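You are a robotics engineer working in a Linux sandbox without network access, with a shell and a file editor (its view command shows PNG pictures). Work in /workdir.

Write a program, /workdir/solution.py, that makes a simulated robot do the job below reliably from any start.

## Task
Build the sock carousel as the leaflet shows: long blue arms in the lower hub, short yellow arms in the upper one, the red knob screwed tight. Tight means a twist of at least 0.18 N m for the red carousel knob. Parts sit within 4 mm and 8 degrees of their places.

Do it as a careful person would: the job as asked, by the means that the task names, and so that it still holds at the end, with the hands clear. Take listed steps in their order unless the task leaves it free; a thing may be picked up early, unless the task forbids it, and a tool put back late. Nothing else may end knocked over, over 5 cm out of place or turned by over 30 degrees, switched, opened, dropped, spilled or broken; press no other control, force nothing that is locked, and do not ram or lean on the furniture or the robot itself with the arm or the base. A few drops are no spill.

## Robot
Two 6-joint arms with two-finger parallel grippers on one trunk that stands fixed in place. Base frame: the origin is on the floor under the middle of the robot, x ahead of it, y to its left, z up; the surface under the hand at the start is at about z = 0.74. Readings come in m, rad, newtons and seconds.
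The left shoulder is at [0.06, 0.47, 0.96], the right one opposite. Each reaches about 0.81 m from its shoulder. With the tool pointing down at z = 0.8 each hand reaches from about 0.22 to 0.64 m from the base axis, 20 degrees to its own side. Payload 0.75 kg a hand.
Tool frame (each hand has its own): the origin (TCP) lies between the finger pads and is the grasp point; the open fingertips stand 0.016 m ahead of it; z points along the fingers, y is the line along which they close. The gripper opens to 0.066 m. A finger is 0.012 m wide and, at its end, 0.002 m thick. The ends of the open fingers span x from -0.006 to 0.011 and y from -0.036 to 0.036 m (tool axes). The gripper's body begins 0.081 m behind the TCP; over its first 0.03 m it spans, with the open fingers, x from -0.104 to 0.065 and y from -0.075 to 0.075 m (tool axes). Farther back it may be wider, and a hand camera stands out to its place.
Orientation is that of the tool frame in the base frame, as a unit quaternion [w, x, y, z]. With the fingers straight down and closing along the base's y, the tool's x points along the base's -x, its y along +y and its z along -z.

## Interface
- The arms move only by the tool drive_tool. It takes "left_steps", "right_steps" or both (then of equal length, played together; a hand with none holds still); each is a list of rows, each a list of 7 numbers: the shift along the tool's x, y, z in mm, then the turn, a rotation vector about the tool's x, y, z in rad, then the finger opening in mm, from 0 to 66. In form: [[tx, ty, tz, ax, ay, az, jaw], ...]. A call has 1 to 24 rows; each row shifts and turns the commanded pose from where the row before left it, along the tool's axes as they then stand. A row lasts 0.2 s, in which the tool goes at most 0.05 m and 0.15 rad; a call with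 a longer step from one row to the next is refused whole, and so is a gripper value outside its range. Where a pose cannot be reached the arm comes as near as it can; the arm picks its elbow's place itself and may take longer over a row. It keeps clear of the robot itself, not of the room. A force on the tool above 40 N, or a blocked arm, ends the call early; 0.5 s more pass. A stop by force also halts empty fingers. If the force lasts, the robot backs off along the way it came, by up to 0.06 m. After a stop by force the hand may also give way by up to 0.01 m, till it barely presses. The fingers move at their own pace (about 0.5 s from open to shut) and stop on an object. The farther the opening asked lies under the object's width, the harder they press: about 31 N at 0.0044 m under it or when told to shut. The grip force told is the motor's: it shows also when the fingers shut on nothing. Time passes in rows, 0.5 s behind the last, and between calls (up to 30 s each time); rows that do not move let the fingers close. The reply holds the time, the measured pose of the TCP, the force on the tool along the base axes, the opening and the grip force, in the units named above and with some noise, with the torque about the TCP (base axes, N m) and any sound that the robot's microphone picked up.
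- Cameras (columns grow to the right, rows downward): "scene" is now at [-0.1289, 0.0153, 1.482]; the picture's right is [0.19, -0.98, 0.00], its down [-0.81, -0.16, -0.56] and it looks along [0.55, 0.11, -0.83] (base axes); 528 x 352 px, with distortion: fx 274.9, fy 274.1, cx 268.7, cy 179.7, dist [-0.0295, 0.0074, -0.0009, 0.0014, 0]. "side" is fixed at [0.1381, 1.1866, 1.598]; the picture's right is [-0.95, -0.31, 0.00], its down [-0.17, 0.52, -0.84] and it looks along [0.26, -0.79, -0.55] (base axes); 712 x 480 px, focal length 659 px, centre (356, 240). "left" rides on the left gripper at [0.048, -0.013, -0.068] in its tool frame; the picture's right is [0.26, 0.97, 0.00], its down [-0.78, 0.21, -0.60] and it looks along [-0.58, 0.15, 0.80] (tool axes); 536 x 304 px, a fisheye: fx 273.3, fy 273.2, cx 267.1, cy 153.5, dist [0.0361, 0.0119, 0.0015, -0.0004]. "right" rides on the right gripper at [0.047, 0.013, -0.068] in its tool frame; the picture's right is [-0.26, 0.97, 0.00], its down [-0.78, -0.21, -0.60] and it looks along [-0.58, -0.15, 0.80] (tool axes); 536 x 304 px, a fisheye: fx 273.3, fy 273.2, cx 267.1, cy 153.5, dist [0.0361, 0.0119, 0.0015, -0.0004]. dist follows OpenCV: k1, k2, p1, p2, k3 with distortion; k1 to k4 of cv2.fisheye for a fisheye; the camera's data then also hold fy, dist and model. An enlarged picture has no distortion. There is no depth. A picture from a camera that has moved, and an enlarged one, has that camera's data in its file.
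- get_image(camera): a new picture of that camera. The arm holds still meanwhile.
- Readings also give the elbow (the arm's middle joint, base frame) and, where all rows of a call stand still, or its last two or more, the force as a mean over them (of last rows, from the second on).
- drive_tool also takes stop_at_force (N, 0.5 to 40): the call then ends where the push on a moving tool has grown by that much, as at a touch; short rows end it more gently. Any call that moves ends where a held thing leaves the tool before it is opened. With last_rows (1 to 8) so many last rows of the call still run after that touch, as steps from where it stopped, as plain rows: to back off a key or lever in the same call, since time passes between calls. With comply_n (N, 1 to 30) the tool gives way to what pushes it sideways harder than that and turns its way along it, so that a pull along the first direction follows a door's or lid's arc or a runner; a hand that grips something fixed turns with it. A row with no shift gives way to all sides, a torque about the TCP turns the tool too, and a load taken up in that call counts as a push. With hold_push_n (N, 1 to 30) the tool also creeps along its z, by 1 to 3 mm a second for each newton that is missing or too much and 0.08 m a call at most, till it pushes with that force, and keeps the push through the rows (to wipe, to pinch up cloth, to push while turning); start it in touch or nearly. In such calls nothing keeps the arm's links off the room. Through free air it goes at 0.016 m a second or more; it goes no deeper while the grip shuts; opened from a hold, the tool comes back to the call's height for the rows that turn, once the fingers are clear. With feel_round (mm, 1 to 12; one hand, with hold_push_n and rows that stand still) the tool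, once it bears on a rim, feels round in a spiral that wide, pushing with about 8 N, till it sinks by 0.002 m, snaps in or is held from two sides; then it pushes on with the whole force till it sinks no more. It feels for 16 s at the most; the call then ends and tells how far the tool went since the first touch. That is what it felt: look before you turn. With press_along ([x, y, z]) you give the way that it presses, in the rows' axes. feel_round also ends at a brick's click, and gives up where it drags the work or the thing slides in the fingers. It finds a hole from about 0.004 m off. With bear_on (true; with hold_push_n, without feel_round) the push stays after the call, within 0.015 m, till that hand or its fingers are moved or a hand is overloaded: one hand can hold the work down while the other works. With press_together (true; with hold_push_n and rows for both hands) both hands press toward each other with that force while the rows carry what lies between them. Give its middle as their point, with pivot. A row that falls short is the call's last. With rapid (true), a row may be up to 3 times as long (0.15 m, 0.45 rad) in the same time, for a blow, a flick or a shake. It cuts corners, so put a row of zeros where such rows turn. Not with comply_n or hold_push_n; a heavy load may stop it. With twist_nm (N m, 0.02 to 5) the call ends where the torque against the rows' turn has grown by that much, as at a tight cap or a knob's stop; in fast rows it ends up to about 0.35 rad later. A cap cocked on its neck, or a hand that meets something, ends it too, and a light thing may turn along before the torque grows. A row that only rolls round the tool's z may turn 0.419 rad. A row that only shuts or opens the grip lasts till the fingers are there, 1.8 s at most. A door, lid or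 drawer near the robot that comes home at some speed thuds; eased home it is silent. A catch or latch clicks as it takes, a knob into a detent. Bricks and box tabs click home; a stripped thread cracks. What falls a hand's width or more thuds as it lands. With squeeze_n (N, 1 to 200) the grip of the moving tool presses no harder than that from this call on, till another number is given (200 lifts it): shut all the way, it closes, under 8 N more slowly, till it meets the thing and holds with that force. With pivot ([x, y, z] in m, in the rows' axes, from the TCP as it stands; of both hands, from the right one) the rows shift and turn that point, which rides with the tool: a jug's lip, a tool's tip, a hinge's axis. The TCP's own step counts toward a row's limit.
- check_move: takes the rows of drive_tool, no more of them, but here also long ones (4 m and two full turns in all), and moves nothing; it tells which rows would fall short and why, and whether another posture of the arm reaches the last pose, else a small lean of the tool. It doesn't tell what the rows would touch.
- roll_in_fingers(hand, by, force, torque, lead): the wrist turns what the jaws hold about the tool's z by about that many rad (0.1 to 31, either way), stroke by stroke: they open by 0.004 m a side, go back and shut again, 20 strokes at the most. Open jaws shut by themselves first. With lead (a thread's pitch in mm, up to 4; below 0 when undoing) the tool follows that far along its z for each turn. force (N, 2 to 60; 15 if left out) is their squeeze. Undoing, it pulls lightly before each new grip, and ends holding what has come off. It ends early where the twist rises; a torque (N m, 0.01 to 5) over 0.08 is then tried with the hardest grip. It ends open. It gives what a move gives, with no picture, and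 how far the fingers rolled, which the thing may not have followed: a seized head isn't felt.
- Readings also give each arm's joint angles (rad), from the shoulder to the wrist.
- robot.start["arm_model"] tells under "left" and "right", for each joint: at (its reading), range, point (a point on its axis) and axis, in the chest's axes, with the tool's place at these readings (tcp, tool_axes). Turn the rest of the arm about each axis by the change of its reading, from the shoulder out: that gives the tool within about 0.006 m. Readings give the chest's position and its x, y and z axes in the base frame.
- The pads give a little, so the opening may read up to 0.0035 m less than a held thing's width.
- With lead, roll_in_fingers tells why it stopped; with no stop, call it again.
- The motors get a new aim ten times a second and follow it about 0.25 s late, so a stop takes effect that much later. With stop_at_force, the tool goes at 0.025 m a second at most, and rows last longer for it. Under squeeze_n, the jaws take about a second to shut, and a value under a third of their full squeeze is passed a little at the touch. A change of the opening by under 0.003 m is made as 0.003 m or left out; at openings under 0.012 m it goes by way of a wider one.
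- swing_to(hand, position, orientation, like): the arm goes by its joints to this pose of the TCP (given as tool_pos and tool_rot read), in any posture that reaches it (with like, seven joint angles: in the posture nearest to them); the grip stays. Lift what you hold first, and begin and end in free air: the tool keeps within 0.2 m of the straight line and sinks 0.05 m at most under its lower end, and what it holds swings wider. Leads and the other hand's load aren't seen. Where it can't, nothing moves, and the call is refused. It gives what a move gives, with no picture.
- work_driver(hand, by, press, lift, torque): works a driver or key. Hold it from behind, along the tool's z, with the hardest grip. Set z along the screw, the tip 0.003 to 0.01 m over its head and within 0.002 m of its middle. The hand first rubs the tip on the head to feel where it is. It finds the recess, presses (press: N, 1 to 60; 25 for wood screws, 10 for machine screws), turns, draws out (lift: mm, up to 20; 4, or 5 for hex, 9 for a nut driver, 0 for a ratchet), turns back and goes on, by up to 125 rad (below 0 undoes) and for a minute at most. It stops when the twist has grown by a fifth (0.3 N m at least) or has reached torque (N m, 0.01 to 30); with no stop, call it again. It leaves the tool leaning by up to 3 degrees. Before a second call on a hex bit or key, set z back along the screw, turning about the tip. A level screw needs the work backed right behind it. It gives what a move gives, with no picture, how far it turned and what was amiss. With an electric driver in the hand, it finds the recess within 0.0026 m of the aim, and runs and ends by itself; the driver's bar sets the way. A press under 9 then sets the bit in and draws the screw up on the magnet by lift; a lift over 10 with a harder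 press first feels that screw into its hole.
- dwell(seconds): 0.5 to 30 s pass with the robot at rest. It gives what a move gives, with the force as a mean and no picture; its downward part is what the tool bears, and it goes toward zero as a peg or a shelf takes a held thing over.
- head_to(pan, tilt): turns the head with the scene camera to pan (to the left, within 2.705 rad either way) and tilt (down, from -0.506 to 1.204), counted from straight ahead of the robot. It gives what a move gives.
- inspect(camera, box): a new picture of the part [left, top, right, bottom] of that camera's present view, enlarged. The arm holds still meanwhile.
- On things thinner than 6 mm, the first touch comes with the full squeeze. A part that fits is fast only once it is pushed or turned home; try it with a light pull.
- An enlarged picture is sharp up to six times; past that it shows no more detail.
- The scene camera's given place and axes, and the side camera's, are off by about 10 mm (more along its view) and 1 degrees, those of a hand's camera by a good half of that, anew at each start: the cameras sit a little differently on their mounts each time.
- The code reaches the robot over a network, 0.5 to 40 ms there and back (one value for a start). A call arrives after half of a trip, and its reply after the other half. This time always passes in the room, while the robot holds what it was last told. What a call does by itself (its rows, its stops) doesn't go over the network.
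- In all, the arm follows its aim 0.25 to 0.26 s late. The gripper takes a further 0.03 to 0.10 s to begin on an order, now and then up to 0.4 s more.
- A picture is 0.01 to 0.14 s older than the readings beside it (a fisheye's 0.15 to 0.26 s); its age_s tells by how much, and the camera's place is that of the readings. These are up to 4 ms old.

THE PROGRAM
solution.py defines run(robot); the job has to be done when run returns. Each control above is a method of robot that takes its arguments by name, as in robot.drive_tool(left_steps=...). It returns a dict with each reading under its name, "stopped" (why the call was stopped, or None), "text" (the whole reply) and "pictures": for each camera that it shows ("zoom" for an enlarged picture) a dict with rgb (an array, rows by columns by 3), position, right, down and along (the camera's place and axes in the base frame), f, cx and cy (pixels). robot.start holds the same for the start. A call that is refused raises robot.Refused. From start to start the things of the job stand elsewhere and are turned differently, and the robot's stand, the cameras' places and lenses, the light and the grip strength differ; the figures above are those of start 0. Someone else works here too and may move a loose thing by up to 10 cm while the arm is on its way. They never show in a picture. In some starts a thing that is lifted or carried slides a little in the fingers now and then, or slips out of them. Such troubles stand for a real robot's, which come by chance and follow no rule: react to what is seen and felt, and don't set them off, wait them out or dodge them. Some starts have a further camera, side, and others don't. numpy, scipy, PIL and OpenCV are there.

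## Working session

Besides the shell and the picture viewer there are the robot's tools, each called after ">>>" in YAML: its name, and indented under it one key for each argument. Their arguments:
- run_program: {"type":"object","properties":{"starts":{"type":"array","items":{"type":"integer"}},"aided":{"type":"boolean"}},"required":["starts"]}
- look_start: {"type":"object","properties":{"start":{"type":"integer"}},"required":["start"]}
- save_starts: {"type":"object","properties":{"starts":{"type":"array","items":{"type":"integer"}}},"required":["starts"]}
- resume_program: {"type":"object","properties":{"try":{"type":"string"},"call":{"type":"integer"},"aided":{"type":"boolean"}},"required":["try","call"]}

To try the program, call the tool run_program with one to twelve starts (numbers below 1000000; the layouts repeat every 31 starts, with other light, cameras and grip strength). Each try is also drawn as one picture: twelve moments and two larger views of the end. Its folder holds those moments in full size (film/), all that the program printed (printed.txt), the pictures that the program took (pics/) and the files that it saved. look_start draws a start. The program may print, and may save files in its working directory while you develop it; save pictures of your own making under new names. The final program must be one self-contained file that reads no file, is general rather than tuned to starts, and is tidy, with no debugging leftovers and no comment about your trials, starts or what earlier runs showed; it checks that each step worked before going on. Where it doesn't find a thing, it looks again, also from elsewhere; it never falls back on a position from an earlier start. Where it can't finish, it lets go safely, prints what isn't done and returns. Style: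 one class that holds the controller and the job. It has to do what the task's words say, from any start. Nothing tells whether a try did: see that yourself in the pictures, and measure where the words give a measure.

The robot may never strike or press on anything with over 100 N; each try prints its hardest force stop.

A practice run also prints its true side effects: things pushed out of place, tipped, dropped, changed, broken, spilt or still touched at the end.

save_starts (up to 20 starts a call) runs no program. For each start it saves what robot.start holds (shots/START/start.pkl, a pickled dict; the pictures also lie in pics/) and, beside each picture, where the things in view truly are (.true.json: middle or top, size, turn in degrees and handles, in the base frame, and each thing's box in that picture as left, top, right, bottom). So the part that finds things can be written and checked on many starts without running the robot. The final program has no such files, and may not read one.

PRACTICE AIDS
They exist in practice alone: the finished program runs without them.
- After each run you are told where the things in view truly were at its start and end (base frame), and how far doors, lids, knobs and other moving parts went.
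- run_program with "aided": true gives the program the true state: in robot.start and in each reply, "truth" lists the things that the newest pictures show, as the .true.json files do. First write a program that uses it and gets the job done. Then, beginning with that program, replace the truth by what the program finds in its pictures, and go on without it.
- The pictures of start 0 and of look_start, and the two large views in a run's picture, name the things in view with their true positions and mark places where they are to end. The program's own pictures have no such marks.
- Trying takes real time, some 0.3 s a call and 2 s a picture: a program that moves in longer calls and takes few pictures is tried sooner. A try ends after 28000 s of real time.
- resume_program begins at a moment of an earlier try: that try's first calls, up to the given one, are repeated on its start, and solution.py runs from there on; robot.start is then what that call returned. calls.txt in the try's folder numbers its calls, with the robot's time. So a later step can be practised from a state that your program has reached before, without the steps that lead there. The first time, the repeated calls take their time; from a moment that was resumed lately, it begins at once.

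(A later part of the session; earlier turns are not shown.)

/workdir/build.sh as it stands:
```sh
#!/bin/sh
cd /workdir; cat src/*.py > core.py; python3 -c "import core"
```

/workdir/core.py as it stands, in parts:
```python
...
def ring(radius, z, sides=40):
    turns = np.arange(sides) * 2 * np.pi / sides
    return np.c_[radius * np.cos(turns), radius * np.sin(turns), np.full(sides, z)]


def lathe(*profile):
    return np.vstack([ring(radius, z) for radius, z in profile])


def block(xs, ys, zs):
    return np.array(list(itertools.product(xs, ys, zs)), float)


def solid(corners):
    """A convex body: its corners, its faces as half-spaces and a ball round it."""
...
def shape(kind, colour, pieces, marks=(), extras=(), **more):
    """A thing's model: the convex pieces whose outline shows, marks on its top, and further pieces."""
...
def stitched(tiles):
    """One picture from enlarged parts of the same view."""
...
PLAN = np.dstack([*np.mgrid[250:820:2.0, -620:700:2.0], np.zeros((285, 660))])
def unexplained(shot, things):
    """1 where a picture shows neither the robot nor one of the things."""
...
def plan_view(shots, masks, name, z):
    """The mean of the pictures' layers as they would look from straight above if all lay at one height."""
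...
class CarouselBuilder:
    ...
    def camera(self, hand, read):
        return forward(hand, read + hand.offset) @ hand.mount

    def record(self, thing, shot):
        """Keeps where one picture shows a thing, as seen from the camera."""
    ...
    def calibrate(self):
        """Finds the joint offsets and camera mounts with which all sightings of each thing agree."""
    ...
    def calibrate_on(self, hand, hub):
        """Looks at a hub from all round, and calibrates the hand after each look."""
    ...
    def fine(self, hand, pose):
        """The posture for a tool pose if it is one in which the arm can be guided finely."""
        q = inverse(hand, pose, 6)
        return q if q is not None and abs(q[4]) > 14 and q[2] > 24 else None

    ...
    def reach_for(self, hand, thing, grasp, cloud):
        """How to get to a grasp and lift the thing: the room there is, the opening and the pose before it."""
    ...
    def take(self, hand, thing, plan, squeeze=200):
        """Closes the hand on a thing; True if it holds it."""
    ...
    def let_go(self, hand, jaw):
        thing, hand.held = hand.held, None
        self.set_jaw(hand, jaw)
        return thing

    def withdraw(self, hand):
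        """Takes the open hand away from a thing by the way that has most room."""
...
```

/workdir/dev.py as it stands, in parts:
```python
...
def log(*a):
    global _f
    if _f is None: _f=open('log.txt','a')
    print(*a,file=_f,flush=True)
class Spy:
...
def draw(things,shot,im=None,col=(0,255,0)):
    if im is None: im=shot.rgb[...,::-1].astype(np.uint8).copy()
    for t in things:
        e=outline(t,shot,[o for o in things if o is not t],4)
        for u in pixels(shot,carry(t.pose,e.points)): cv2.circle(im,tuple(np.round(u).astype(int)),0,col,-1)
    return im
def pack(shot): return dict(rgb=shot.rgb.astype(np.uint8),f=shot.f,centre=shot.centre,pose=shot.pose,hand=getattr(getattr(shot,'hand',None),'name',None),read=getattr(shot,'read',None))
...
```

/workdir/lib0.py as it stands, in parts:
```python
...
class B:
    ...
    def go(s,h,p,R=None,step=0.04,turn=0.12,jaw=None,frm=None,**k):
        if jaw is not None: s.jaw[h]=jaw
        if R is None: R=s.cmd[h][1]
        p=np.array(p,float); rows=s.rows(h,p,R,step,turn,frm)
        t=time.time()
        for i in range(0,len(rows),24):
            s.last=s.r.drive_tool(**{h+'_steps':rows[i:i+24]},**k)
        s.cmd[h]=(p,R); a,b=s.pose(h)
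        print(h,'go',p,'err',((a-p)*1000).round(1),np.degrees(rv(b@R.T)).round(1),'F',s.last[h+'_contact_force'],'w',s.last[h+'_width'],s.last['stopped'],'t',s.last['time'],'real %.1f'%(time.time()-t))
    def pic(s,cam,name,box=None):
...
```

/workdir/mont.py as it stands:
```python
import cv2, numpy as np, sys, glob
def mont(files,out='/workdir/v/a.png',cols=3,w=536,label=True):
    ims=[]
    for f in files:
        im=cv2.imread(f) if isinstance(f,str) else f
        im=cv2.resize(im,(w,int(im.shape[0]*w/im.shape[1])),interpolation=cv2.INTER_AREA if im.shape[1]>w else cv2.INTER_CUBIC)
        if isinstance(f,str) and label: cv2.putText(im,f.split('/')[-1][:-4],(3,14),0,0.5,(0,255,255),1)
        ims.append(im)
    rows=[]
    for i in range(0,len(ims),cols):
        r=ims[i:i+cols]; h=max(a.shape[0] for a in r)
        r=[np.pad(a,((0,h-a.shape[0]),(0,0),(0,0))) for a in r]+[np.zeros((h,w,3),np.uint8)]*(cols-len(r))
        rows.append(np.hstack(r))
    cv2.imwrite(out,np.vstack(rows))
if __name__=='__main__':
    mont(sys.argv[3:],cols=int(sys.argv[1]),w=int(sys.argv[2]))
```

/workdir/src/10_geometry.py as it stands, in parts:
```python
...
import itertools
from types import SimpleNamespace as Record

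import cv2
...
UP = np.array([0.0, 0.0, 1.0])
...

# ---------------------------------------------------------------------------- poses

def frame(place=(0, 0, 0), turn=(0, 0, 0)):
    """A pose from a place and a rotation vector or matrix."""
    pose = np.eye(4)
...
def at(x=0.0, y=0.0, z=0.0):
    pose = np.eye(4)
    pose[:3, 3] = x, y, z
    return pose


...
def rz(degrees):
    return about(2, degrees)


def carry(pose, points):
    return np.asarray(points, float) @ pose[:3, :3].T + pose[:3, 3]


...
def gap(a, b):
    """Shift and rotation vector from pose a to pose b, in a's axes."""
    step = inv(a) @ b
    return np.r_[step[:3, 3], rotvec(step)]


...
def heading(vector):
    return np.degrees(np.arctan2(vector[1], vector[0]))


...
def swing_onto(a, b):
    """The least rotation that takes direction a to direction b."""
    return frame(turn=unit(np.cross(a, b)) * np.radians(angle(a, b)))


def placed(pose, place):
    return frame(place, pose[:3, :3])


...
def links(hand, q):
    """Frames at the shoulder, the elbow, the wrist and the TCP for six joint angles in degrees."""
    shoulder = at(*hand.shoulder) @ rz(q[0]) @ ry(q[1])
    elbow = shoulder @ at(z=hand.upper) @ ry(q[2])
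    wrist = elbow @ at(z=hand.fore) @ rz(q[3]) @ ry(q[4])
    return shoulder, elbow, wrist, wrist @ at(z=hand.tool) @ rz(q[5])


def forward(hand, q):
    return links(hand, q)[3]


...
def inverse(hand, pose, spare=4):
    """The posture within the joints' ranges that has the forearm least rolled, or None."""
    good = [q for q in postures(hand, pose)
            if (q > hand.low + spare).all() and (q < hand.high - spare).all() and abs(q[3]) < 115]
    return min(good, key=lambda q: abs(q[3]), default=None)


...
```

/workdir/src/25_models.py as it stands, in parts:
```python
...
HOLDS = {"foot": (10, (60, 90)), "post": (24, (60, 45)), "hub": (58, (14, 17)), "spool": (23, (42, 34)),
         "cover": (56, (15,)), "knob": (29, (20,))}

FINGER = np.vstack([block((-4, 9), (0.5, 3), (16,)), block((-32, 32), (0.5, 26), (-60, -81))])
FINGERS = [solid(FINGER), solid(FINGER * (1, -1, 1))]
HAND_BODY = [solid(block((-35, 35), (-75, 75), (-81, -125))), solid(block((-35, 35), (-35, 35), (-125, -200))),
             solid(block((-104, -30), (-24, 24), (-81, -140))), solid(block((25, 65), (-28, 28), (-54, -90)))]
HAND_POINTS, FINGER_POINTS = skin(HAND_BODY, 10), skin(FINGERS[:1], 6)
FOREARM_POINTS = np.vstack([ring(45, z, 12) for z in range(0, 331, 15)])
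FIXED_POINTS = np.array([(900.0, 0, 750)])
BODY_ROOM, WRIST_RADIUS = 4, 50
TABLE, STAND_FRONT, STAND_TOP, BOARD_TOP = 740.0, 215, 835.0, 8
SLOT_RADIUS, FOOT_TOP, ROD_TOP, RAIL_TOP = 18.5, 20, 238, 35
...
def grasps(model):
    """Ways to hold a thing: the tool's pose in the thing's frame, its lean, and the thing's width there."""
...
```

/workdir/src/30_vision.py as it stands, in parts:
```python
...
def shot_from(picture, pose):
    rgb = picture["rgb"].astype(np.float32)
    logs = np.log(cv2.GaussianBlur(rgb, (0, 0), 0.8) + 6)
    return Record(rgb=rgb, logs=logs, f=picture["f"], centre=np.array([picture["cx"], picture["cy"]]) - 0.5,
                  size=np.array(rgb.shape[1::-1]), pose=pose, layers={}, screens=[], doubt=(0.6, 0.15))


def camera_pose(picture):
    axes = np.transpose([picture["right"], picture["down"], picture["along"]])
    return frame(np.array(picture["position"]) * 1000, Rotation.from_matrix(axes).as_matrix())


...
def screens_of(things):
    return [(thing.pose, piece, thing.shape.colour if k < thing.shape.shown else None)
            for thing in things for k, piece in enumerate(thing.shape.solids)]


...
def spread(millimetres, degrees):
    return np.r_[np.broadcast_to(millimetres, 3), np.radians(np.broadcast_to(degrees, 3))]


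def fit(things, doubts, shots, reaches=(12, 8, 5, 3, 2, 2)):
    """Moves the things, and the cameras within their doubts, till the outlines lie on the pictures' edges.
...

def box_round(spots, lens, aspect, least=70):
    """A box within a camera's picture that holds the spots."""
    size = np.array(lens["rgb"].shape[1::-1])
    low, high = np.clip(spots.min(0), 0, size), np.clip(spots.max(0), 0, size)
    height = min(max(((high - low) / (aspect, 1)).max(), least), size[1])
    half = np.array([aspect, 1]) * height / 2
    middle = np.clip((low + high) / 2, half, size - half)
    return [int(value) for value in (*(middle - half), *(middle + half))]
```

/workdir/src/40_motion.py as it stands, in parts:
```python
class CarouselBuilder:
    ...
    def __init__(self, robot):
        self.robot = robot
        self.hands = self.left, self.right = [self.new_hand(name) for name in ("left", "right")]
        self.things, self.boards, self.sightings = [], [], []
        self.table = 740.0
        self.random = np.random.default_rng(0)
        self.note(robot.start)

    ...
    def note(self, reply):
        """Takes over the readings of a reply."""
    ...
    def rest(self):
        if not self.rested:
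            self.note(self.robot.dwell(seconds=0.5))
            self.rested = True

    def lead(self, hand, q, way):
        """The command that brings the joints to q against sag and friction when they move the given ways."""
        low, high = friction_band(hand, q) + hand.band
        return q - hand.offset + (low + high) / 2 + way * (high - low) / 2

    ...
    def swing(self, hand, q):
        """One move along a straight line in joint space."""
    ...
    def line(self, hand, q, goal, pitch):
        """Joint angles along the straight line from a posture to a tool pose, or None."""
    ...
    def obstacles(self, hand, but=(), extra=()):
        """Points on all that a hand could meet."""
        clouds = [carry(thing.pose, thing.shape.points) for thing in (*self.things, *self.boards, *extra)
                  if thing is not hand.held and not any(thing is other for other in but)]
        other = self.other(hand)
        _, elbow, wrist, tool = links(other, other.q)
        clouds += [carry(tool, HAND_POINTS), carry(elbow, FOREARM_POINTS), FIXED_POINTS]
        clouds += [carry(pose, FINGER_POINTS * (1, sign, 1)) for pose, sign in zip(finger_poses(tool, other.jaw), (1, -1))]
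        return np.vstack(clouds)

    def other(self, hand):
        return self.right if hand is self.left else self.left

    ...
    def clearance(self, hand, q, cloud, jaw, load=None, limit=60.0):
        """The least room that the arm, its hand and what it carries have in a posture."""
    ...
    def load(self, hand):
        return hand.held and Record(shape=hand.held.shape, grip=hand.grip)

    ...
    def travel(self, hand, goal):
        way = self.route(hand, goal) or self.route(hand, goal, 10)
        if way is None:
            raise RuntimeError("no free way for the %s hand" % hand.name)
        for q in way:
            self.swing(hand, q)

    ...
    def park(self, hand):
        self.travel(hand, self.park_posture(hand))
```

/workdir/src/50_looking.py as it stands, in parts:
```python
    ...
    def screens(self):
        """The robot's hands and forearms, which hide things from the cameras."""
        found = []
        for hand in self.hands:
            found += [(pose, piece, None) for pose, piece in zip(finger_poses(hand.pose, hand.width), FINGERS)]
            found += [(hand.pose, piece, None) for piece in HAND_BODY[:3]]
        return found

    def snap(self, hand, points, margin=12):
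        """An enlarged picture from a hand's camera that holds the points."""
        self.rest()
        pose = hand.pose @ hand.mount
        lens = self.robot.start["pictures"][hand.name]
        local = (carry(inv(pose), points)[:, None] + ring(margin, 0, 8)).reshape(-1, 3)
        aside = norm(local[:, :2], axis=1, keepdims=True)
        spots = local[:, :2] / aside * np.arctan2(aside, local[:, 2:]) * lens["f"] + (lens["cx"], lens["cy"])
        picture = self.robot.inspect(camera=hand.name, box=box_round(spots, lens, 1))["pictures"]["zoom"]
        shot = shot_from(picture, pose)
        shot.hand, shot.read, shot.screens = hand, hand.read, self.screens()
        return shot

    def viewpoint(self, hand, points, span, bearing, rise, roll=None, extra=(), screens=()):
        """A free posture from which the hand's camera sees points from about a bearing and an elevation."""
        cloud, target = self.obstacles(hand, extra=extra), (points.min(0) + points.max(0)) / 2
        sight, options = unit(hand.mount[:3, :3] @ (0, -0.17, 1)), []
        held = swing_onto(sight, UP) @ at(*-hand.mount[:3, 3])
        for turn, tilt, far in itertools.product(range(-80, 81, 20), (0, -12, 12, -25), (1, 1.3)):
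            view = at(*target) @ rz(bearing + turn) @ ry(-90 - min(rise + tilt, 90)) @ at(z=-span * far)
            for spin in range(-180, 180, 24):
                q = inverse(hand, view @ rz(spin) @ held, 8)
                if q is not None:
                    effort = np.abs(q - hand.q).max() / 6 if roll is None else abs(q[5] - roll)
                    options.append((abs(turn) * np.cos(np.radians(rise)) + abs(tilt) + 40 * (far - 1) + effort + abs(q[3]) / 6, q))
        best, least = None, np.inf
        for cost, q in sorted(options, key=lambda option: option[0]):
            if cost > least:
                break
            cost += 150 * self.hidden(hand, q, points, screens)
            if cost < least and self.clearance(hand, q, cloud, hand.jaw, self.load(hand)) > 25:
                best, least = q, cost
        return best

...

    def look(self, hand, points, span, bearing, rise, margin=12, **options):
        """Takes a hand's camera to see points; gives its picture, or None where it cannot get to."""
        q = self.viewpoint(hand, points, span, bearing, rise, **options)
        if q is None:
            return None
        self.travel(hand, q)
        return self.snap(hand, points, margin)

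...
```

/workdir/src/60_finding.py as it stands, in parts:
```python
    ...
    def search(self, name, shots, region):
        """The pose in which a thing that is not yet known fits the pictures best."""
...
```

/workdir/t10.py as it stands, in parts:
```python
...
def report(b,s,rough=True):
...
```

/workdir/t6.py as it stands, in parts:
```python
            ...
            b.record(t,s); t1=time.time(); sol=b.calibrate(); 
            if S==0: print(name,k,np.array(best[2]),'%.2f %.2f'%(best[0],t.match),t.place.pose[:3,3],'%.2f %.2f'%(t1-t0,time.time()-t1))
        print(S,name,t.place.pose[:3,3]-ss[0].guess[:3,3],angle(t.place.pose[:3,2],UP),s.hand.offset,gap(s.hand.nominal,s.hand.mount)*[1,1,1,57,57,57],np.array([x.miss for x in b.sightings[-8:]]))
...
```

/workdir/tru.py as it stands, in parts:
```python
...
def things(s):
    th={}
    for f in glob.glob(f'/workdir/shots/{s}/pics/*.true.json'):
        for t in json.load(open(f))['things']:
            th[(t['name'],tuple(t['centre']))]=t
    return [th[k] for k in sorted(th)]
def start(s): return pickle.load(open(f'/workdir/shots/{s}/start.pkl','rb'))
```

```bash
cd /workdir; python3 - <<'E'
p='src/30_vision.py'; s=open(p).read()
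i=s.index('def box_round')
s=s[:i]+'''def boxes_over(spots, lens, most, least=70):
    """Boxes within a camera's picture, at most so many pixels wide, that together hold the spots."""
    size = np.array(lens["rgb"].shape[1::-1])
    low, high = np.clip(spots.min(0), 0, size), np.clip(spots.max(0), 0, size)
    counts = np.maximum(np.ceil((high - low) / most), 1).astype(int)
    half = min(max(((high - low) / counts).max() + 10, least), size[1]) / 2
    middles = [np.clip(low + (high - low) * (np.array(k) + 0.5) / counts, half, size - half) for k in np.ndindex(*counts)]
    return [[int(value) for value in (*(middle - half), *(middle + half))] for middle in middles]
'''
open(p,'w').write(s)

p='src/50_looking.py'; s=open(p).read()
i=s.index('    def snap('); j=s.index('    def viewpoint')
s=s[:i]+'''    def enlarged(self, camera, spots, most):
        lens = self.robot.start["pictures"][camera]
        boxes = boxes_over(spots * lens["f"] + (lens["cx"], lens["cy"]), lens, most)
        self.rest()
        return stitched([self.robot.inspect(camera=camera, box=box)["pictures"]["zoom"] for box in boxes])

    def snap(self, hand, points, margin=12, most=300):
        """An enlarged picture from a hand's camera that holds the points."""
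        self.rest()
        pose = hand.pose @ hand.mount
        local = (carry(inv(pose), points)[:, None] + ring(margin, 0, 8)).reshape(-1, 3)
        aside = norm(local[:, :2], axis=1, keepdims=True)
        spots = local[:, :2] / aside * np.minimum(np.arctan2(aside, local[:, 2:]), 0.9)
        shot = shot_from(self.enlarged(hand.name, spots, most), pose)
        shot.hand, shot.read, shot.screens = hand, hand.read, self.screens()
        return shot

    def overview(self, points, margin=15):
        """An enlarged picture from the scene camera that holds the points."""
        local = (carry(inv(self.eye), points)[:, None] + ring(margin, 0, 8)).reshape(-1, 3)
        shot = shot_from(self.enlarged("scene", local[:, :2] / local[:, 2:], 100), self.eye)
        shot.screens, shot.doubt = self.screens(), (1.0, 0.05)
        return shot

'''+s[j:]
s=s.replace('''            found += [(hand.pose, piece, None) for piece in HAND_BODY[:3]]
''','''            found += [(hand.pose, piece, None) for piece in HAND_BODY[:3]]
            found.append((links(hand, hand.q)[1], FOREARM, None))
''')
s=s.replace('def look(self, hand, points, span, bearing, rise, margin=12, **options):','def look(self, hand, points, span, bearing, rise, margin=12, most=300, **options):')
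s=s.replace('return self.snap(hand, points, margin)','return self.snap(hand, points, margin, most)')
open(p,'w').write(s)

p='src/25_models.py'; s=open(p).read()
s=s.replace('''FIXED_POINTS = np.array([(900.0, 0, 750)])
''','''FOREARM = solid(ring(35, 0, 8).tolist() + ring(35, 330, 8).tolist() + np.zeros(3))
LEAFLET_ROOM = block((410,), range(-290, 291, 10), range(0, 301, 10))
''')
s=s.replace('''"knob": (29, (20,))}''','''"knob": (29, (20,))}
PARTS = {"left": ["blue hub", "knob", "post"] + ["blue arm"] * 5,
         "right": ["yellow hub", "cover", "spool"] + ["yellow arm"] * 5}''')
open(p,'w').write(s)

p='src/40_motion.py'; s=open(p).read()
s=s.replace('FOREARM_POINTS), FIXED_POINTS]','FOREARM_POINTS), LEAFLET_ROOM + self.front]')
s=s.replace('''        self.table = 740.0
''','''        self.front, self.eye = np.array([300.0, 0, TABLE]), None
''').replace('self.table','TABLE')
open(p,'w').write(s)

p='src/60_finding.py'; s=open(p).read()
s+='''
    def area(self, side):
        """Where on the table the things of a side (1 is left, 0 the middle) may be."""
        x, y = PLAN[..., 0] - self.front[0], PLAN[..., 1] - self.front[1]
        return (x > 0) & (x < 440) & (np.abs(y - 290 * side) < (290 if side else 200))

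    def first_look(self):
        """Finds everything roughly with the scene camera."""
        self.eye = camera_pose(self.robot.head_to(pan=0, tilt=0.87)["pictures"]["scene"])
        shot = self.overview(block((260, 780), (-520, 640), (TABLE, TABLE + 60)))
        self.boards = [self.search(hand.name + " board", [shot], self.area(hand.side)) for hand in self.hands]
        self.find_table_edge(shot)
        self.foot = self.search("foot", [shot], self.area(0))
        self.things = [self.foot]
        for hand in self.hands:
            for name in PARTS[hand.name]:
                self.things.append(self.search(name, [shot], self.area(hand.side)))
        return shot

    def find_table_edge(self, shot):
        middle = np.mean([board.pose[:3, 3] for board in self.boards], 0)
        view = plan_view([shot], [unexplained(shot, [])], "white", TABLE)
        profile = np.median(view[:, np.abs(PLAN[0, :, 1] - middle[1]) < 420], 1)
        rises = np.flatnonzero((profile[3:] - profile[:-3] > 0.07) & (PLAN[3:, 0, 0] < middle[0] - 165))
        self.front = np.array([PLAN[rises[-1] + 1, 0, 0] if len(rises) else middle[0] - 190, middle[1], TABLE])

    def calibrate_all(self, shot):
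        """Calibrates both hands on the hubs and the foot, then the scene camera on the same things."""
        foot, marks = self.foot, [self.foot, self.thing("blue hub"), self.thing("yellow hub")]
        rough, key = [mark.pose[:3, 3] for mark in marks], self.foot.shape.key
        foot.place = Record(pose=foot.pose, flat=True)
        for hand, hub in zip(self.hands, marks[1:]):
            self.calibrate_on(hand, hub)
            for points, span, rise in (key[key[:, 2] < 60], 230, 50), (key[key[:, 2] > 150], 150, 30):
                view = self.look(hand, carry(foot.pose, points), span, heading(hand.shoulder - foot.pose[:3, 3]), rise, 30)
                if view and self.locate(foot, [view], 35, doubt=(8, 0.5)) > 0.5:
                    self.record(foot, view)
            self.calibrate()
            foot.pose = foot.place.pose
            self.park(hand)
        for mark in marks:
            mark.pose = mark.place.pose
        shot.pose, shot.doubt = at(*np.mean([mark.pose[:3, 3] for mark in marks] - np.array(rough), 0)) @ shot.pose, (15, 1.5)
        fit(marks, [spread(0.3, 0.1)] * 3, [shot], (20, 14, 10, 6, 4, 3, 2))
        self.eye = shot.pose
        self.find_table_edge(shot)

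    def thing(self, name):
        return next(thing for thing in self.things if thing.name == name)

    def survey(self, hand):
        """Finds the board and the loose parts of a hand's side in pictures from three places."""
        names = [thing.name for thing in self.things if thing.name in PARTS[hand.name] and not getattr(thing, "fitted", False)]
        board = self.boards[self.hands.index(hand)]
        points = np.vstack([carry(thing.pose, thing.shape.corners) for thing in (board, *self.things)
                            if thing is board or thing.name in names and thing.match > 0.6 and not getattr(thing, "fitted", False)])
        points = points[::5]
        shots = [self.overview(points, 60)]
        shots += [self.look(hand, points, 300, bearing * hand.side, rise, 40, 170) for bearing, rise in ((180, 85), (90, 55))]
        shots = [shot for shot in shots if shot]
        self.things = [thing for thing in self.things if thing.name not in names or getattr(thing, "fitted", False)]
        self.boards.remove(board)
        self.boards.insert(self.hands.index(hand), self.search(board.name, shots, self.area(hand.side)))
        for name in names:
            self.things.append(self.search(name, shots, self.area(hand.side)))
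        return shots
'''
open(p,'w').write(s)
E
sed -i 's/^FOREARM = .*/FOREARM = solid(np.vstack([ring(35, 0, 8), ring(35, 330, 8)]))/' src/25_models.py
python3 - <<'E'
p='/workdir/src/10_geometry.py'; s=open(p).read()
s=s.replace('from types import SimpleNamespace as Record\n','from types import SimpleNamespace\n')
s=s.replace('''

# ---------------------------------------------------------------------------- poses
''','''

class Record(SimpleNamespace):
    __eq__, __ne__, __hash__ = object.__eq__, object.__ne__, object.__hash__


# ---------------------------------------------------------------------------- poses
''')
open(p,'w').write(s)
E
cat > src/75_placing.py <<'E'

    # ------------------------------------------------------------------------ placing

    def choose_grasp(self, hand, thing, later):
        """The best way to take a thing, given what each grasp will cost later; None if there is none."""
        cloud, options = self.obstacles(hand, [thing]), []
        for grasp in grasps(thing.shape):
            q = inverse(hand, thing.pose @ grasp.tool, 6)
            if q is not None:
                options.append((later(grasp) + abs(q[3]) / 10 + 10 * (abs(q[4]) < 14), grasp))
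        best, least = None, np.inf
        for cost, grasp in sorted(options, key=lambda option: option[0]):
            if cost >= least:
                break
            plan = self.reach_for(hand, thing, grasp, cloud)
            if plan and cost + 60 / plan.room < least + 7.5:
                best, least = plan, cost + 60 / plan.room - 7.5
                best.cost = least
        return best

    def way_down(self, hand, grip, jaw, seat):
        """The best posture from which to lower a round part along the rod, and how far above its seat it has to go free."""
        cloud, best = self.obstacles(hand, [thing for thing in self.things if not getattr(thing, "fitted", False)]), Record(cost=np.inf)
        for bearing in range(0, 360, 15):
            top, bottom = (placed(rz(bearing), self.foot.pose[:3, 3] + z * UP) @ inv(grip) for z in (ROD_TOP + 25, seat))
            q = self.fine(hand, top)
            if q is None or abs(q[3]) / 4 > best.cost:
                continue
            for fall in range(0, int(ROD_TOP - seat) - 30, 6):
                low = self.fine(hand, at(z=fall) @ bottom)
                if low is not None and self.clearance(hand, low, cloud, jaw, None, 8) > 4:
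                    cost = fall + (abs(q[3]) + abs(low[3])) / 4 + np.abs(low - q).max() / 10
                    if cost < best.cost and self.line(hand, q, at(z=fall) @ bottom, 20):
                        best = Record(cost=cost, q=q, fall=fall, low=low)
                    break
        return best

    def ghost(self, hand, q):
        """A hand as an obstacle at a place where it is going to be."""
        _, elbow, _, tool = links(hand, q)
        return Record(pose=np.eye(4), shape=Record(points=np.vstack([carry(tool, HAND_POINTS), carry(elbow, FOREARM_POINTS)])))

    def watch(self, hand, points, bearing, rise, later):
        """Takes the other hand's camera to where it sees points and is out of the way."""
        viewer = self.other(hand)
        screens = [screen for screen in self.screens() if norm(screen[0][:3, 3] - viewer.pose[:3, 3]) > 45]
        q = self.viewpoint(viewer, points, 190, bearing, rise, extra=[self.ghost(hand, later)], screens=screens)
        if q is None:
            raise RuntimeError("no place from which to watch")
        self.travel(viewer, q)

    def observe(self, hand, work, points):
        """Measures the held part and the work with all cameras."""
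        held = hand.held
        shots = [self.snap(self.other(hand), points), self.snap(hand, points), self.overview(points)]
        others = screens_of([thing for thing in self.things if thing not in (held, work)])
        for shot in shots:
            shot.screens = shot.screens + others
        shots[1].doubt = (0.3, 0.1)
        firm = spread(1.5, 0.15) if work is self.foot else spread(1.5, (1.5, 1.5, 4))
        covariance = fit([held, work], [spread(2, 3), firm], shots, (14, 10, 7, 5, 3, 2, 2))
        hand.grip = inv(hand.pose) @ held.pose
        return shots

    def measure_grip(self, hand):
        held = hand.held
        shot = self.snap(hand, carry(held.pose, held.shape.key))
        shot.doubt = (0.01, 0.01)
        fit([held], [spread(3, 5)], [shot], (24, 18, 12, 8, 5, 3, 2))
        hand.grip = inv(hand.pose) @ held.pose
        return shot

    def align(self, hand, work, tip, goal, points):
        """Brings a point of the held part to just above its goal; goal() gives the part's pose there."""
        for height in 20, 12, 7, 4, 3, 2.5, 2, 1.5:
            self.observe(hand, work, points())
            want = at(z=height) @ goal()
            turn = np.degrees(norm(gap(hand.held.pose, want)[3:]))
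            off = carry(goal(), tip) - carry(hand.held.pose, tip)
            if norm(off[:2]) < 0.5 and off[2] > -8 and turn < 2:
                return True
            if turn > (1 if height > 10 else 2):
                self.glide(hand, at(z=max(height, 8) + 4 - height) @ want @ inv(hand.grip), 3)
            self.creep(hand, carry(hand.grip, tip), carry(want, tip))
        return False

    def sink(self, hand, tip, steps, aim):
        """Lowers the held part by steps; False where it is held up."""
        point = carry(hand.grip, tip)
        for step in steps:
            here = carry(hand.pose, point)
            aim = np.r_[(aim[:2] + here[:2]) / 2, here[2] - step]
            if self.creep(hand, point, aim)[2] < -max(2.5, 0.4 * step):
                return False
        return True

    def thread(self, hand, thing, seat):
        """Slides a round part down the rod."""
        ways = {}

        def later(grasp):
            if grasp.style not in ways:
                ways[grasp.style] = self.way_down(hand, inv(grasp.tool), min(66, grasp.width + 10), seat).cost
            return ways[grasp.style]

        plan = self.choose_grasp(hand, thing, later)
        if not self.take(hand, thing, plan):
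            return False
        self.glide(hand, at(z=45) @ hand.pose)
        self.measure_grip(hand)
        jaw = min(66, plan.grasp.width + 10)
        way = self.way_down(hand, hand.grip, jaw, seat)
        self.travel(hand, way.q)

        def points():
            return carry(self.foot.pose, lathe((25, ROD_TOP - 35), (25, ROD_TOP + 50)))

        def goal():
            return placed(swing_onto(thing.pose[:3, 2], UP) @ thing.pose, carry(self.foot.pose, ROD_TOP * UP))

        self.watch(hand, points(), heading(self.other(hand).shoulder - self.foot.pose[:3, 3]), 10, way.low)
        if not self.align(hand, self.foot, np.zeros(3), goal, points):
            return False
        above = thing.pose[2, 3] - goal()[2, 3]
        depth = ROD_TOP - seat - way.fall - 24
        count = int(depth / 20) + 1
        done = self.sink(hand, np.zeros(3), [above + 3, 7, 7, 7] + [depth / count] * count, goal()[:3, 3])
        self.let_go(hand, jaw)
        thing.pose, thing.fitted = at(z=seat - ROD_TOP) @ goal(), True
        self.withdraw(hand)
        return done

    def relax(self, hand):
        """Takes the strain out of an arm whose hand is held by something."""
        self.shift(hand, forward(hand, self.lead(hand, hand.q, 0))[:3, 3] - forward(hand, hand.aim)[:3, 3])

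    def slide_foot(self, hand, place):
        foot = self.foot
        shift = np.r_[place - foot.pose[:2, 3], 0]

        def later(grasp):
            q = self.fine(hand, at(*shift) @ foot.pose @ grasp.tool)
            return np.inf if q is None else abs(q[3]) / 10 + abs(grasp.lean - 65) / 5 + grasp.place / 15

        plan = self.choose_grasp(hand, foot, later)
        if not self.take(hand, foot, plan, 20):
            return False
        self.glide(hand, at(*shift) @ hand.pose, 6, free=False)
        self.relax(hand)
        self.let_go(hand, 30)
        foot.pose = placed(rz(heading(foot.pose[:3, 0])), np.r_[foot.pose[:2, 3], TABLE])
        self.withdraw(hand)
        return True
E
./build.sh
cat > exp.py <<'E'
"dev: logging subclass"
from dev import *
import tru
from t10 import report
class Dev(CarouselBuilder):
    n=0
    def snap(self,*a,**k):
        s=super().snap(*a,**k); Dev.n+=1; s.n=Dev.n; return s
    def overview(self,*a,**k):
        s=super().overview(*a,**k); Dev.n+=1; s.n=Dev.n; return s
    def save(self,things,shots,tag):
        for s in shots: cv2.imwrite(f'{s.n:03d}_{tag}.jpg'.replace(' ',''),draw(things,s))
    def locate(self,thing,shots,*a,**k):
        p=thing.pose; m=super().locate(thing,shots,*a,**k); log('locate',thing.shape.kind,'%.2f'%m,thing.pose[:3,3],gap(p,thing.pose)*[1,1,1,57,57,57],'t',self.reply['time']); self.save([thing],shots,thing.shape.kind); return m
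    def creep(self,hand,point,target,*a):
        e=target-carry(hand.pose,point); a0=forward(hand,hand.aim)[:3,3]; m=super().creep(hand,point,target,*a); log('  creep',e,'cmd',forward(hand,hand.aim)[:3,3]-a0,'->',m,'F',self.reply[hand.name+'_contact_force']); return m
    def glide(self,hand,goal,*a,**k):
        r=super().glide(hand,goal,*a,**k); log('  glide',r,goal[:3,3],'miss',goal[:3,3]-hand.pose[:3,3],np.degrees(gap(hand.pose,goal)[3:]),'q',hand.q.round(0),'F',self.reply[hand.name+'_contact_force'],'w %.1f'%hand.width); return r
    def set_jaw(self,hand,*a):
        p=hand.pose; super().set_jaw(hand,*a); log('  jaw',a,'%.1f'%hand.width,self.reply[hand.name+'_grasp_force'],hand.pose[:3,3]-p[:3,3])
    def observe(self,hand,work,points):
        p,w=hand.held.pose,work.pose; shots=super().observe(hand,work,points); self.save([hand.held,work],shots,'obs')
        log(' observe',shots[0].n,'%.2f %.2f'%(hand.held.match,work.match),'held',hand.held.pose[:3,3]-p[:3,3],np.degrees(gap(p,hand.held.pose)[3:]).round(1),'work',work.pose[:3,3]-w[:3,3],np.degrees(gap(w,work.pose)[3:]).round(1),'t',self.reply['time']); return shots
    def measure_grip(self,hand):
        p=hand.held.pose; s=super().measure_grip(hand); self.save([hand.held],[s],'grip'); log(' grip',s.n,'%.2f'%hand.held.match,gap(p,hand.held.pose)*[1,1,1,57,57,57]); return s
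    def choose_grasp(self,hand,thing,later):
        t=time.time(); p=super().choose_grasp(hand,thing,later); log('choose',thing.name,thing.pose[:3,3].round(),p and (p.grasp.style,p.grasp.place,p.grasp.lean,'room %.1f cost %.0f'%(p.room,p.cost),p.q.round()),'%.1fs'%(time.time()-t)); return p
    def survey(self,hand):
        t=time.time(); shots=super().survey(hand); self.save(self.things+self.boards,shots,'survey'); pickle.dump([pack(s)|dict(screens=s.screens) for s in shots],open(f'survey_{hand.name}.pkl','wb')); log('survey',[s.size for s in shots],[int(s.f) for s in shots],'%.0fs'%(time.time()-t)); return shots
    def checkpoint(self,tag):
        r=self.robot; self.robot=None; rep=self.reply; self.reply=None; pickle.dump((self,Dev.n),open(f'cp_{tag}.pkl','wb')); self.robot=r; self.reply=rep; log('CHECKPOINT',tag,'call',r.n,'t',rep['time'],'real %.0f'%(time.time()-r.t0))
def start_no(): return int(os.getcwd().split('start')[-1].split('_')[0])
def begin(robot):
    S=start_no(); r=Spy(robot); b=Dev(r); pickle.dump(robot.start,open('start.pkl','wb'))
    for h in b.hands: b.swing(h,h.q)
    for h in b.hands: b.park(h)
    shot=b.first_look(); log('rough',b.front,report(b,S)); e=b.eye
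    b.calibrate_all(shot); log('eye',gap(e,b.eye)*[1,1,1,57,57,57],b.front)
    log('cal',[(h.offset,gap(h.nominal,h.mount)[:3]) for h in b.hands],np.array([s.miss for s in b.sightings]))
    for h in b.hands: b.survey(h); b.park(h)
    log('fine',report(b,S,False),np.array([x.match for x in b.boards])); b.foot.fitted=True; b.checkpoint('survey')
    return b
def resume(robot,run,tag):
    b,Dev.n=pickle.load(open(f'/workdir/runs/{run}/cp_{tag}.pkl','rb')); r=Spy(robot); now=robot.start; r.start=pickle.load(open(f'/workdir/runs/{run}/start.pkl','rb')); pickle.dump(r.start,open('start.pkl','wb')); b.robot=r; b.note(now); return b
E
cat > solution.py <<'E'
import sys; sys.path.insert(0,'/workdir')
from exp import *
def run(robot):
  try:
    b=begin(robot); h=b.left
    if b.foot.pose[0,3]>450:
        log('slide',b.slide_foot(h,np.array([max(b.front[0]+85,400),70.])))
        K=b.foot.shape.key; s=b.look(b.right,carry(b.foot.pose,K),300,-120,25); b.locate(b.foot,[s,b.overview(carry(b.foot.pose,K))],20,doubt=((8,8,1),.2))
    b.checkpoint('foot')
    log('post',b.thread(h,b.thing('post'),20)); b.checkpoint('post')
    log('hub',b.thread(h,b.thing('blue hub'),95)); b.checkpoint('hub')
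  except Exception: log(traceback.format_exc())
E
grep -n "head_to" runs/013_start0/calls.txt | cut -c1-200; python3 - <<'E'
import sys; sys.path.insert(0,'/workdir')
import exp
E
```

```text
5:5 6.7 s head_to
```

```bash
cd /workdir; python3 - <<'E'
p='src/60_finding.py'; s=open(p).read()
s=s.replace('''        self.eye = camera_pose(self.robot.head_to(pan=0, tilt=0.87)["pictures"]["scene"])
''','''        self.note(self.robot.head_to(pan=0, tilt=0.87))
        self.rest()
        self.eye = camera_pose(self.robot.get_image(camera="scene")["pictures"]["scene"])
''')
open(p,'w').write(s)
E
./build.sh
```

```text
(no output)
```

>>> run_program:
  starts: [2,7]

```text
start 2: the program ran to its end; ended at 154 s after 123 calls; force stops 0; side effects: none; picture: runs/014_start2/film.png
truly, at the start (base frame, m): carousel foot middle [0.487, -0.034, 0.859], turned 88.0 degrees; blue hub middle [0.361, 0.418, 0.757], turned 67.0 degrees; long blue peg arm middle [0.554, 0.457, 0.759], turned 170.0 degrees; long blue peg arm middle [0.568, 0.365, 0.768], turned 0.0 degrees; long blue peg arm middle [0.568, 0.325, 0.768], turned 0.0 degrees; long blue peg arm middle [0.568, 0.285, 0.768], turned 0.0 degrees; long blue peg arm middle [0.572, 0.205, 0.763], turned -139.0 degrees; yellow hub middle [0.445, -0.292, 0.76], turned -87.0 degrees; short yellow peg arm middle [0.556, -0.206, 0.768], turned 3.0 degrees; short yellow peg arm middle [0.559, -0.246, 0.768], turned 3.0 degrees; short yellow peg arm middle [0.561, -0.286, 0.768], turned 3.0 degrees; short yellow peg arm middle [0.563, -0.326, 0.768], turned 3.0 degrees; short yellow peg arm middle [0.565, -0.366, 0.768], turned 3.0 degrees; white carousel post middle [0.336, 0.315, 0.777],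 turned 128.0 degrees; white flanged spool middle [0.352, -0.161, 0.768], turned -35.0 degrees; teal hub cover middle [0.446, -0.365, 0.761], turned 86.0 degrees
truly, at the end (base frame, m): carousel foot middle [0.405, 0.071, 0.859], turned 88.0 degrees; blue hub middle [0.361, 0.418, 0.757], turned 67.0 degrees; long blue peg arm middle [0.554, 0.457, 0.759], turned 170.0 degrees; long blue peg arm middle [0.568, 0.365, 0.768], turned 0.0 degrees; long blue peg arm middle [0.568, 0.325, 0.768], turned 0.0 degrees; long blue peg arm middle [0.568, 0.285, 0.768], turned 0.0 degrees; long blue peg arm middle [0.572, 0.205, 0.763], turned -139.0 degrees; yellow hub middle [0.445, -0.292, 0.76], turned -87.0 degrees; short yellow peg arm middle [0.556, -0.206, 0.768], turned 3.0 degrees; short yellow peg arm middle [0.559, -0.246, 0.768], turned 3.0 degrees; short yellow peg arm middle [0.561, -0.286, 0.768], turned 3.0 degrees; short yellow peg arm middle [0.563, -0.326, 0.768], turned 3.0 degrees; short yellow peg arm middle [0.565, -0.366, 0.768], turned 3.0 degrees; white carousel post middle [0.336, 0.315, 0.777], turned 128.0 degrees; white flanged spool middle [0.352, -0.161, 0.768], turned -35.0 degrees; teal hub cover middle [0.446, -0.365, 0.761], turned 86.0 degrees

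start 7: the program ran to its end; ended at 192 s after 140 calls; force stops 0; side effects: sa hub blue is still touched; picture: runs/014_start7/film.png
truly, at the start (base frame, m): carousel foot middle [0.538, 0.075, 0.859], turned -158.0 degrees; blue hub middle [0.463, 0.47, 0.76], turned 82.0 degrees; long blue peg arm middle [0.679, 0.523, 0.744], turned -34.0 degrees; long blue peg arm middle [0.592, 0.4, 0.764], turned -90.0 degrees; long blue peg arm middle [0.406, 0.265, 0.756], turned -72.0 degrees; long blue peg arm middle [0.526, 0.255, 0.764], turned -98.0 degrees; long blue peg arm middle [0.616, 0.274, 0.768], turned 0.0 degrees; yellow hub middle [0.513, -0.212, 0.76], turned 172.0 degrees; short yellow peg arm middle [0.6, -0.105, 0.752], turned -5.0 degrees; short yellow peg arm middle [0.44, -0.261, 0.751], turned -11.0 degrees; short yellow peg arm middle [0.617, -0.232, 0.768], turned -4.0 degrees; short yellow peg arm middle [0.591, -0.351, 0.764], turned -169.0 degrees; short yellow peg arm middle [0.611, -0.311, 0.768], turned -4.0 degrees; white carousel post middle [0.549, 0.439, 0.785], turned -9.0 degrees; white flanged spool middle [0.39, -0.184, 0.768], turned -52.0 degrees; teal hub cover middle [0.488, -0.338, 0.761], turned 63.0 degrees
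truly, at the end (base frame, m): carousel foot middle [0.46, 0.089, 0.859], turned -147.0 degrees; blue hub middle [0.464, 0.468, 0.803], turned 81.0 degrees; long blue peg arm middle [0.679, 0.523, 0.744], turned -34.0 degrees; long blue peg arm middle [0.592, 0.4, 0.764], turned -90.0 degrees; long blue peg arm middle [0.406, 0.265, 0.756], turned -72.0 degrees; long blue peg arm middle [0.526, 0.255, 0.764], turned -98.0 degrees; long blue peg arm middle [0.616, 0.274, 0.768], turned 0.0 degrees; yellow hub middle [0.513, -0.212, 0.76], turned 172.0 degrees; short yellow peg arm middle [0.6, -0.105, 0.752], turned -5.0 degrees; short yellow peg arm middle [0.44, -0.261, 0.751], turned -11.0 degrees; short yellow peg arm middle [0.617, -0.232, 0.768], turned -4.0 degrees; short yellow peg arm middle [0.591, -0.351, 0.764], turned -169.0 degrees; short yellow peg arm middle [0.611, -0.311, 0.768], turned -4.0 degrees; white carousel post middle [0.549, 0.439, 0.785], turned -9.0 degrees; white flanged spool middle [0.39, -0.184, 0.768], turned -52.0 degrees; teal hub cover middle [0.488, -0.338, 0.761], turned 63.0 degrees
```

```bash
cd /workdir; grep -v "^locate" runs/014_start2/log.txt | cut -c1-230; echo; grep -v "^locate\|^  " runs/014_start7/log.txt | cut -c1-230
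```

```text
rough [306.    30.45 740.  ] knob m0.95; blue arm e3 dy-179 dt7 m0.83
eye [ 16.39 -15.74  -7.68  -1.01  -0.32  -0.08] [304.    30.45 740.  ]
cal [(array([-0.39,  0.06,  0.08, -0.67,  0.14, -0.59]), array([ 0.58,  3.49, 11.19])), (array([ 0.49,  0.41,  0.19, -0.33, -1.39, -1.48]), array([ -1.58,  -1.44, -14.96]))] [ 2.71  0.67  0.92  1.5   0.68  0.99  1.16  2.04  1.74  
survey [array([837, 621]), array([1070,  958]), array([1046, 1004])] [1284, 852, 656] 36s
survey [array([811, 623]), array([1035, 1025]), array([1074,  850])] [1327, 816, 700] 36s
fine foot e7 dy0 dt0 m0.70; blue hub e5 dy0 dt-0 m0.97; knob m0.88; post e417 dy0 dt1 m0.13; blue arm e7 dy-0 dt3 m0.80; blue arm e5 dy-0 dt1 m0.91; blue arm e6 dy-0 dt2 m0.86; blue arm e8 dy-1 dt1 m0.83; blue arm e5 dy-1 dt3 m0.7
CHECKPOINT survey call 108 t 130.9 real 250
choose foot [481. -38. 739.] ((60, 70), 60, 70, 'room 8.0 cost 7', array([-53.,  63.,  76., -15., -30.,  11.])) 0.0s
  glide True [477.73 -34.4  825.37] miss [ 0.47 -0.27 -4.37] [-0.07  0.02 -0.19] q [-53.  59.  78. -16. -28.  12.] F [-6.1, 6.9, 6.2] w 30.0
  creep [ 0.47 -0.26 -9.38] cmd [ 1.71  0.66 -9.47] -> [-0.35  0.12  1.13] F [-6.1, 6.0, 5.1]
  creep [-0.35  0.12 -7.87] cmd [-2.37 -1.47 -7.95] -> [-0.46  0.17  0.81] F [-6.2, 8.1, 4.9]
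  creep [-0.46  0.17 -7.19] cmd [-0.7  -0.1  -7.13] -> [ 0.74  0.7  -0.79] F [-4.5, 6.2, 3.9]
  jaw (0, 20) 9.7 17.7 [ 1.04 -0.02  1.3 ]
  glide True [396.73  72.69 805.45] miss [-0.12  2.02 -0.56] [-0.04  0.57 -0.06] q [-53.  51. 110. -10. -52.   3.] F [9.9, -13.6, -8.7] w 9.7
  jaw (30,) 29.7 0.0 [-0.09 -0.01 -0.01]
  glide True [396.55  70.99 851.01] miss [0.13 0.77 1.74] [-0.28  0.11  0.25] q [-53.  43. 112. -10. -46.   4.] F [3.1, -5.7, -6.9] w 29.7
slide True
CHECKPOINT foot call 123 t 153.7 real 291
choose post [745. 229. 742.] None 0.9s
Traceback (most recent call last):
  File "solution.py", line 10, in run
    log('post',b.thread(h,b.thing('post'),20)); b.checkpoint('post')
               ~~~~~~~~^^^^^^^^^^^^^^^^^^^^^^
  File "/workdir/core.py", line 1352, in thread
    if not self.take(hand, thing, plan):
           ~~~~~~~~~^^^^^^^^^^^^^^^^^^^
  File "/workdir/core.py", line 1220, in take
    tool = thing.pose @ plan.grasp.tool
                        ^^^^^^^^^^
AttributeError: 'NoneType' object has no attribute 'grasp'


rough [362.    40.94 740.  ] knob m0.70
eye [ 2.04  5.85  8.7  -0.3  -1.11  0.22] [352.    40.94 740.  ]
cal [(array([-0.53, -0.02,  0.3 , -0.53, -0.04,  0.58]), array([ 5.03,  7.33, -0.57])), (array([-0.15,  0.1 ,  0.13,  0.12,  0.92, -3.82]), array([ 1.13,  5.9 , -1.11]))] [0.79 1.45 1.84 0.87 0.71 1.09 2.14 3.48 1.87 1.33 0.88 1.4
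survey [array([736, 355]), array([1045, 1032]), array([1581, 1056])] [846, 753, 916] 37s
survey [array([706, 354]), array([1064,  912]), array([1032, 1039])] [818, 709, 935] 34s
fine foot e9 dy0 dt0 m0.84; blue hub e5 dy0 dt0 m0.89; knob m0.67; post e386 dy0 dt1 m0.19; blue arm e7 dy-1 dt1 m0.90; blue arm e11 dy-0 dt18 m0.87; blue arm e7 dy-1 dt2 m0.97; blue arm e8 dy179 dt4 m0.90; blue arm e16 dy2 dt3 m0
CHECKPOINT survey call 104 t 131.9 real 250
choose foot [532.  69. 739.] ((90, 80), 90, 80, 'room 3.5 cost 20', array([-38.,  58.,  90.,  10., -49.,  -5.])) 0.8s
slide True
CHECKPOINT foot call 119 t 154.5 real 291
choose post [535.  53. 741.] ((60, 62), 60, 62, 'room 8.0 cost 41', array([-27.,  68.,  58., -80.,  53., 117.])) 4.6s
post False
CHECKPOINT post call 129 t 175.2 real 324
choose blue hub [461. 465. 746.] ((17, 50), 17, 50, 'room 3.7 cost 43', array([  3.,  40., 130.,  11., -41.,  -2.])) 4.2s
 grip 26 0.73 [ 1.08 -0.33  0.31  0.05  0.08 -0.5 ]
REFUSED swing_to it found no way there; nothing moved
Traceback (most recent call last):
Refused: it found no way there; nothing moved
```

```bash
cd /workdir; grep "^fine" runs/014_start{2,7}/log.txt | cut -c1-900; ls runs/014_start2/*survey*.jpg; python3 mont.py 3 640 $(ls runs/014_start2/*survey.jpg | head -3)
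```

```text
runs/014_start2/log.txt:fine foot e7 dy0 dt0 m0.70; blue hub e5 dy0 dt-0 m0.97; knob m0.88; post e417 dy0 dt1 m0.13; blue arm e7 dy-0 dt3 m0.80; blue arm e5 dy-0 dt1 m0.91; blue arm e6 dy-0 dt2 m0.86; blue arm e8 dy-1 dt1 m0.83; blue arm e5 dy-1 dt3 m0.78; cover e5 dy0 dt1 m0.68; yellow arm e7 dy1 dt1 m0.98; yellow arm e6 dy1 dt1 m0.93; yellow arm e5 dy1 dt1 m0.90; yellow arm e5 dy1 dt3 m0.87; yellow arm e11 dy1 dt1 m0.71 [0.72 0.85]
runs/014_start7/log.txt:fine foot e9 dy0 dt0 m0.84; blue hub e5 dy0 dt0 m0.89; knob m0.67; post e386 dy0 dt1 m0.19; blue arm e7 dy-1 dt1 m0.90; blue arm e11 dy-0 dt18 m0.87; blue arm e7 dy-1 dt2 m0.97; blue arm e8 dy179 dt4 m0.90; blue arm e16 dy2 dt3 m0.70; yellow hub e4 dy0 dt0 m0.98; cover e6 dy0 dt0 m0.76; spool e485 dy0 dt1 m0.16; yellow arm e5 dy-0 dt1 m0.92; yellow arm e4 dy-0 dt1 m0.91; yellow arm e10 dy-0 dt-0 m0.70; yellow arm e4 dy-0 dt-2 m0.92 [0.71 0.71]
runs/014_start2/018_survey.jpg
runs/014_start2/019_survey.jpg
runs/014_start2/020_survey.jpg
runs/014_start2/021_survey.jpg
runs/014_start2/022_survey.jpg
runs/014_start2/023_survey.jpg
```

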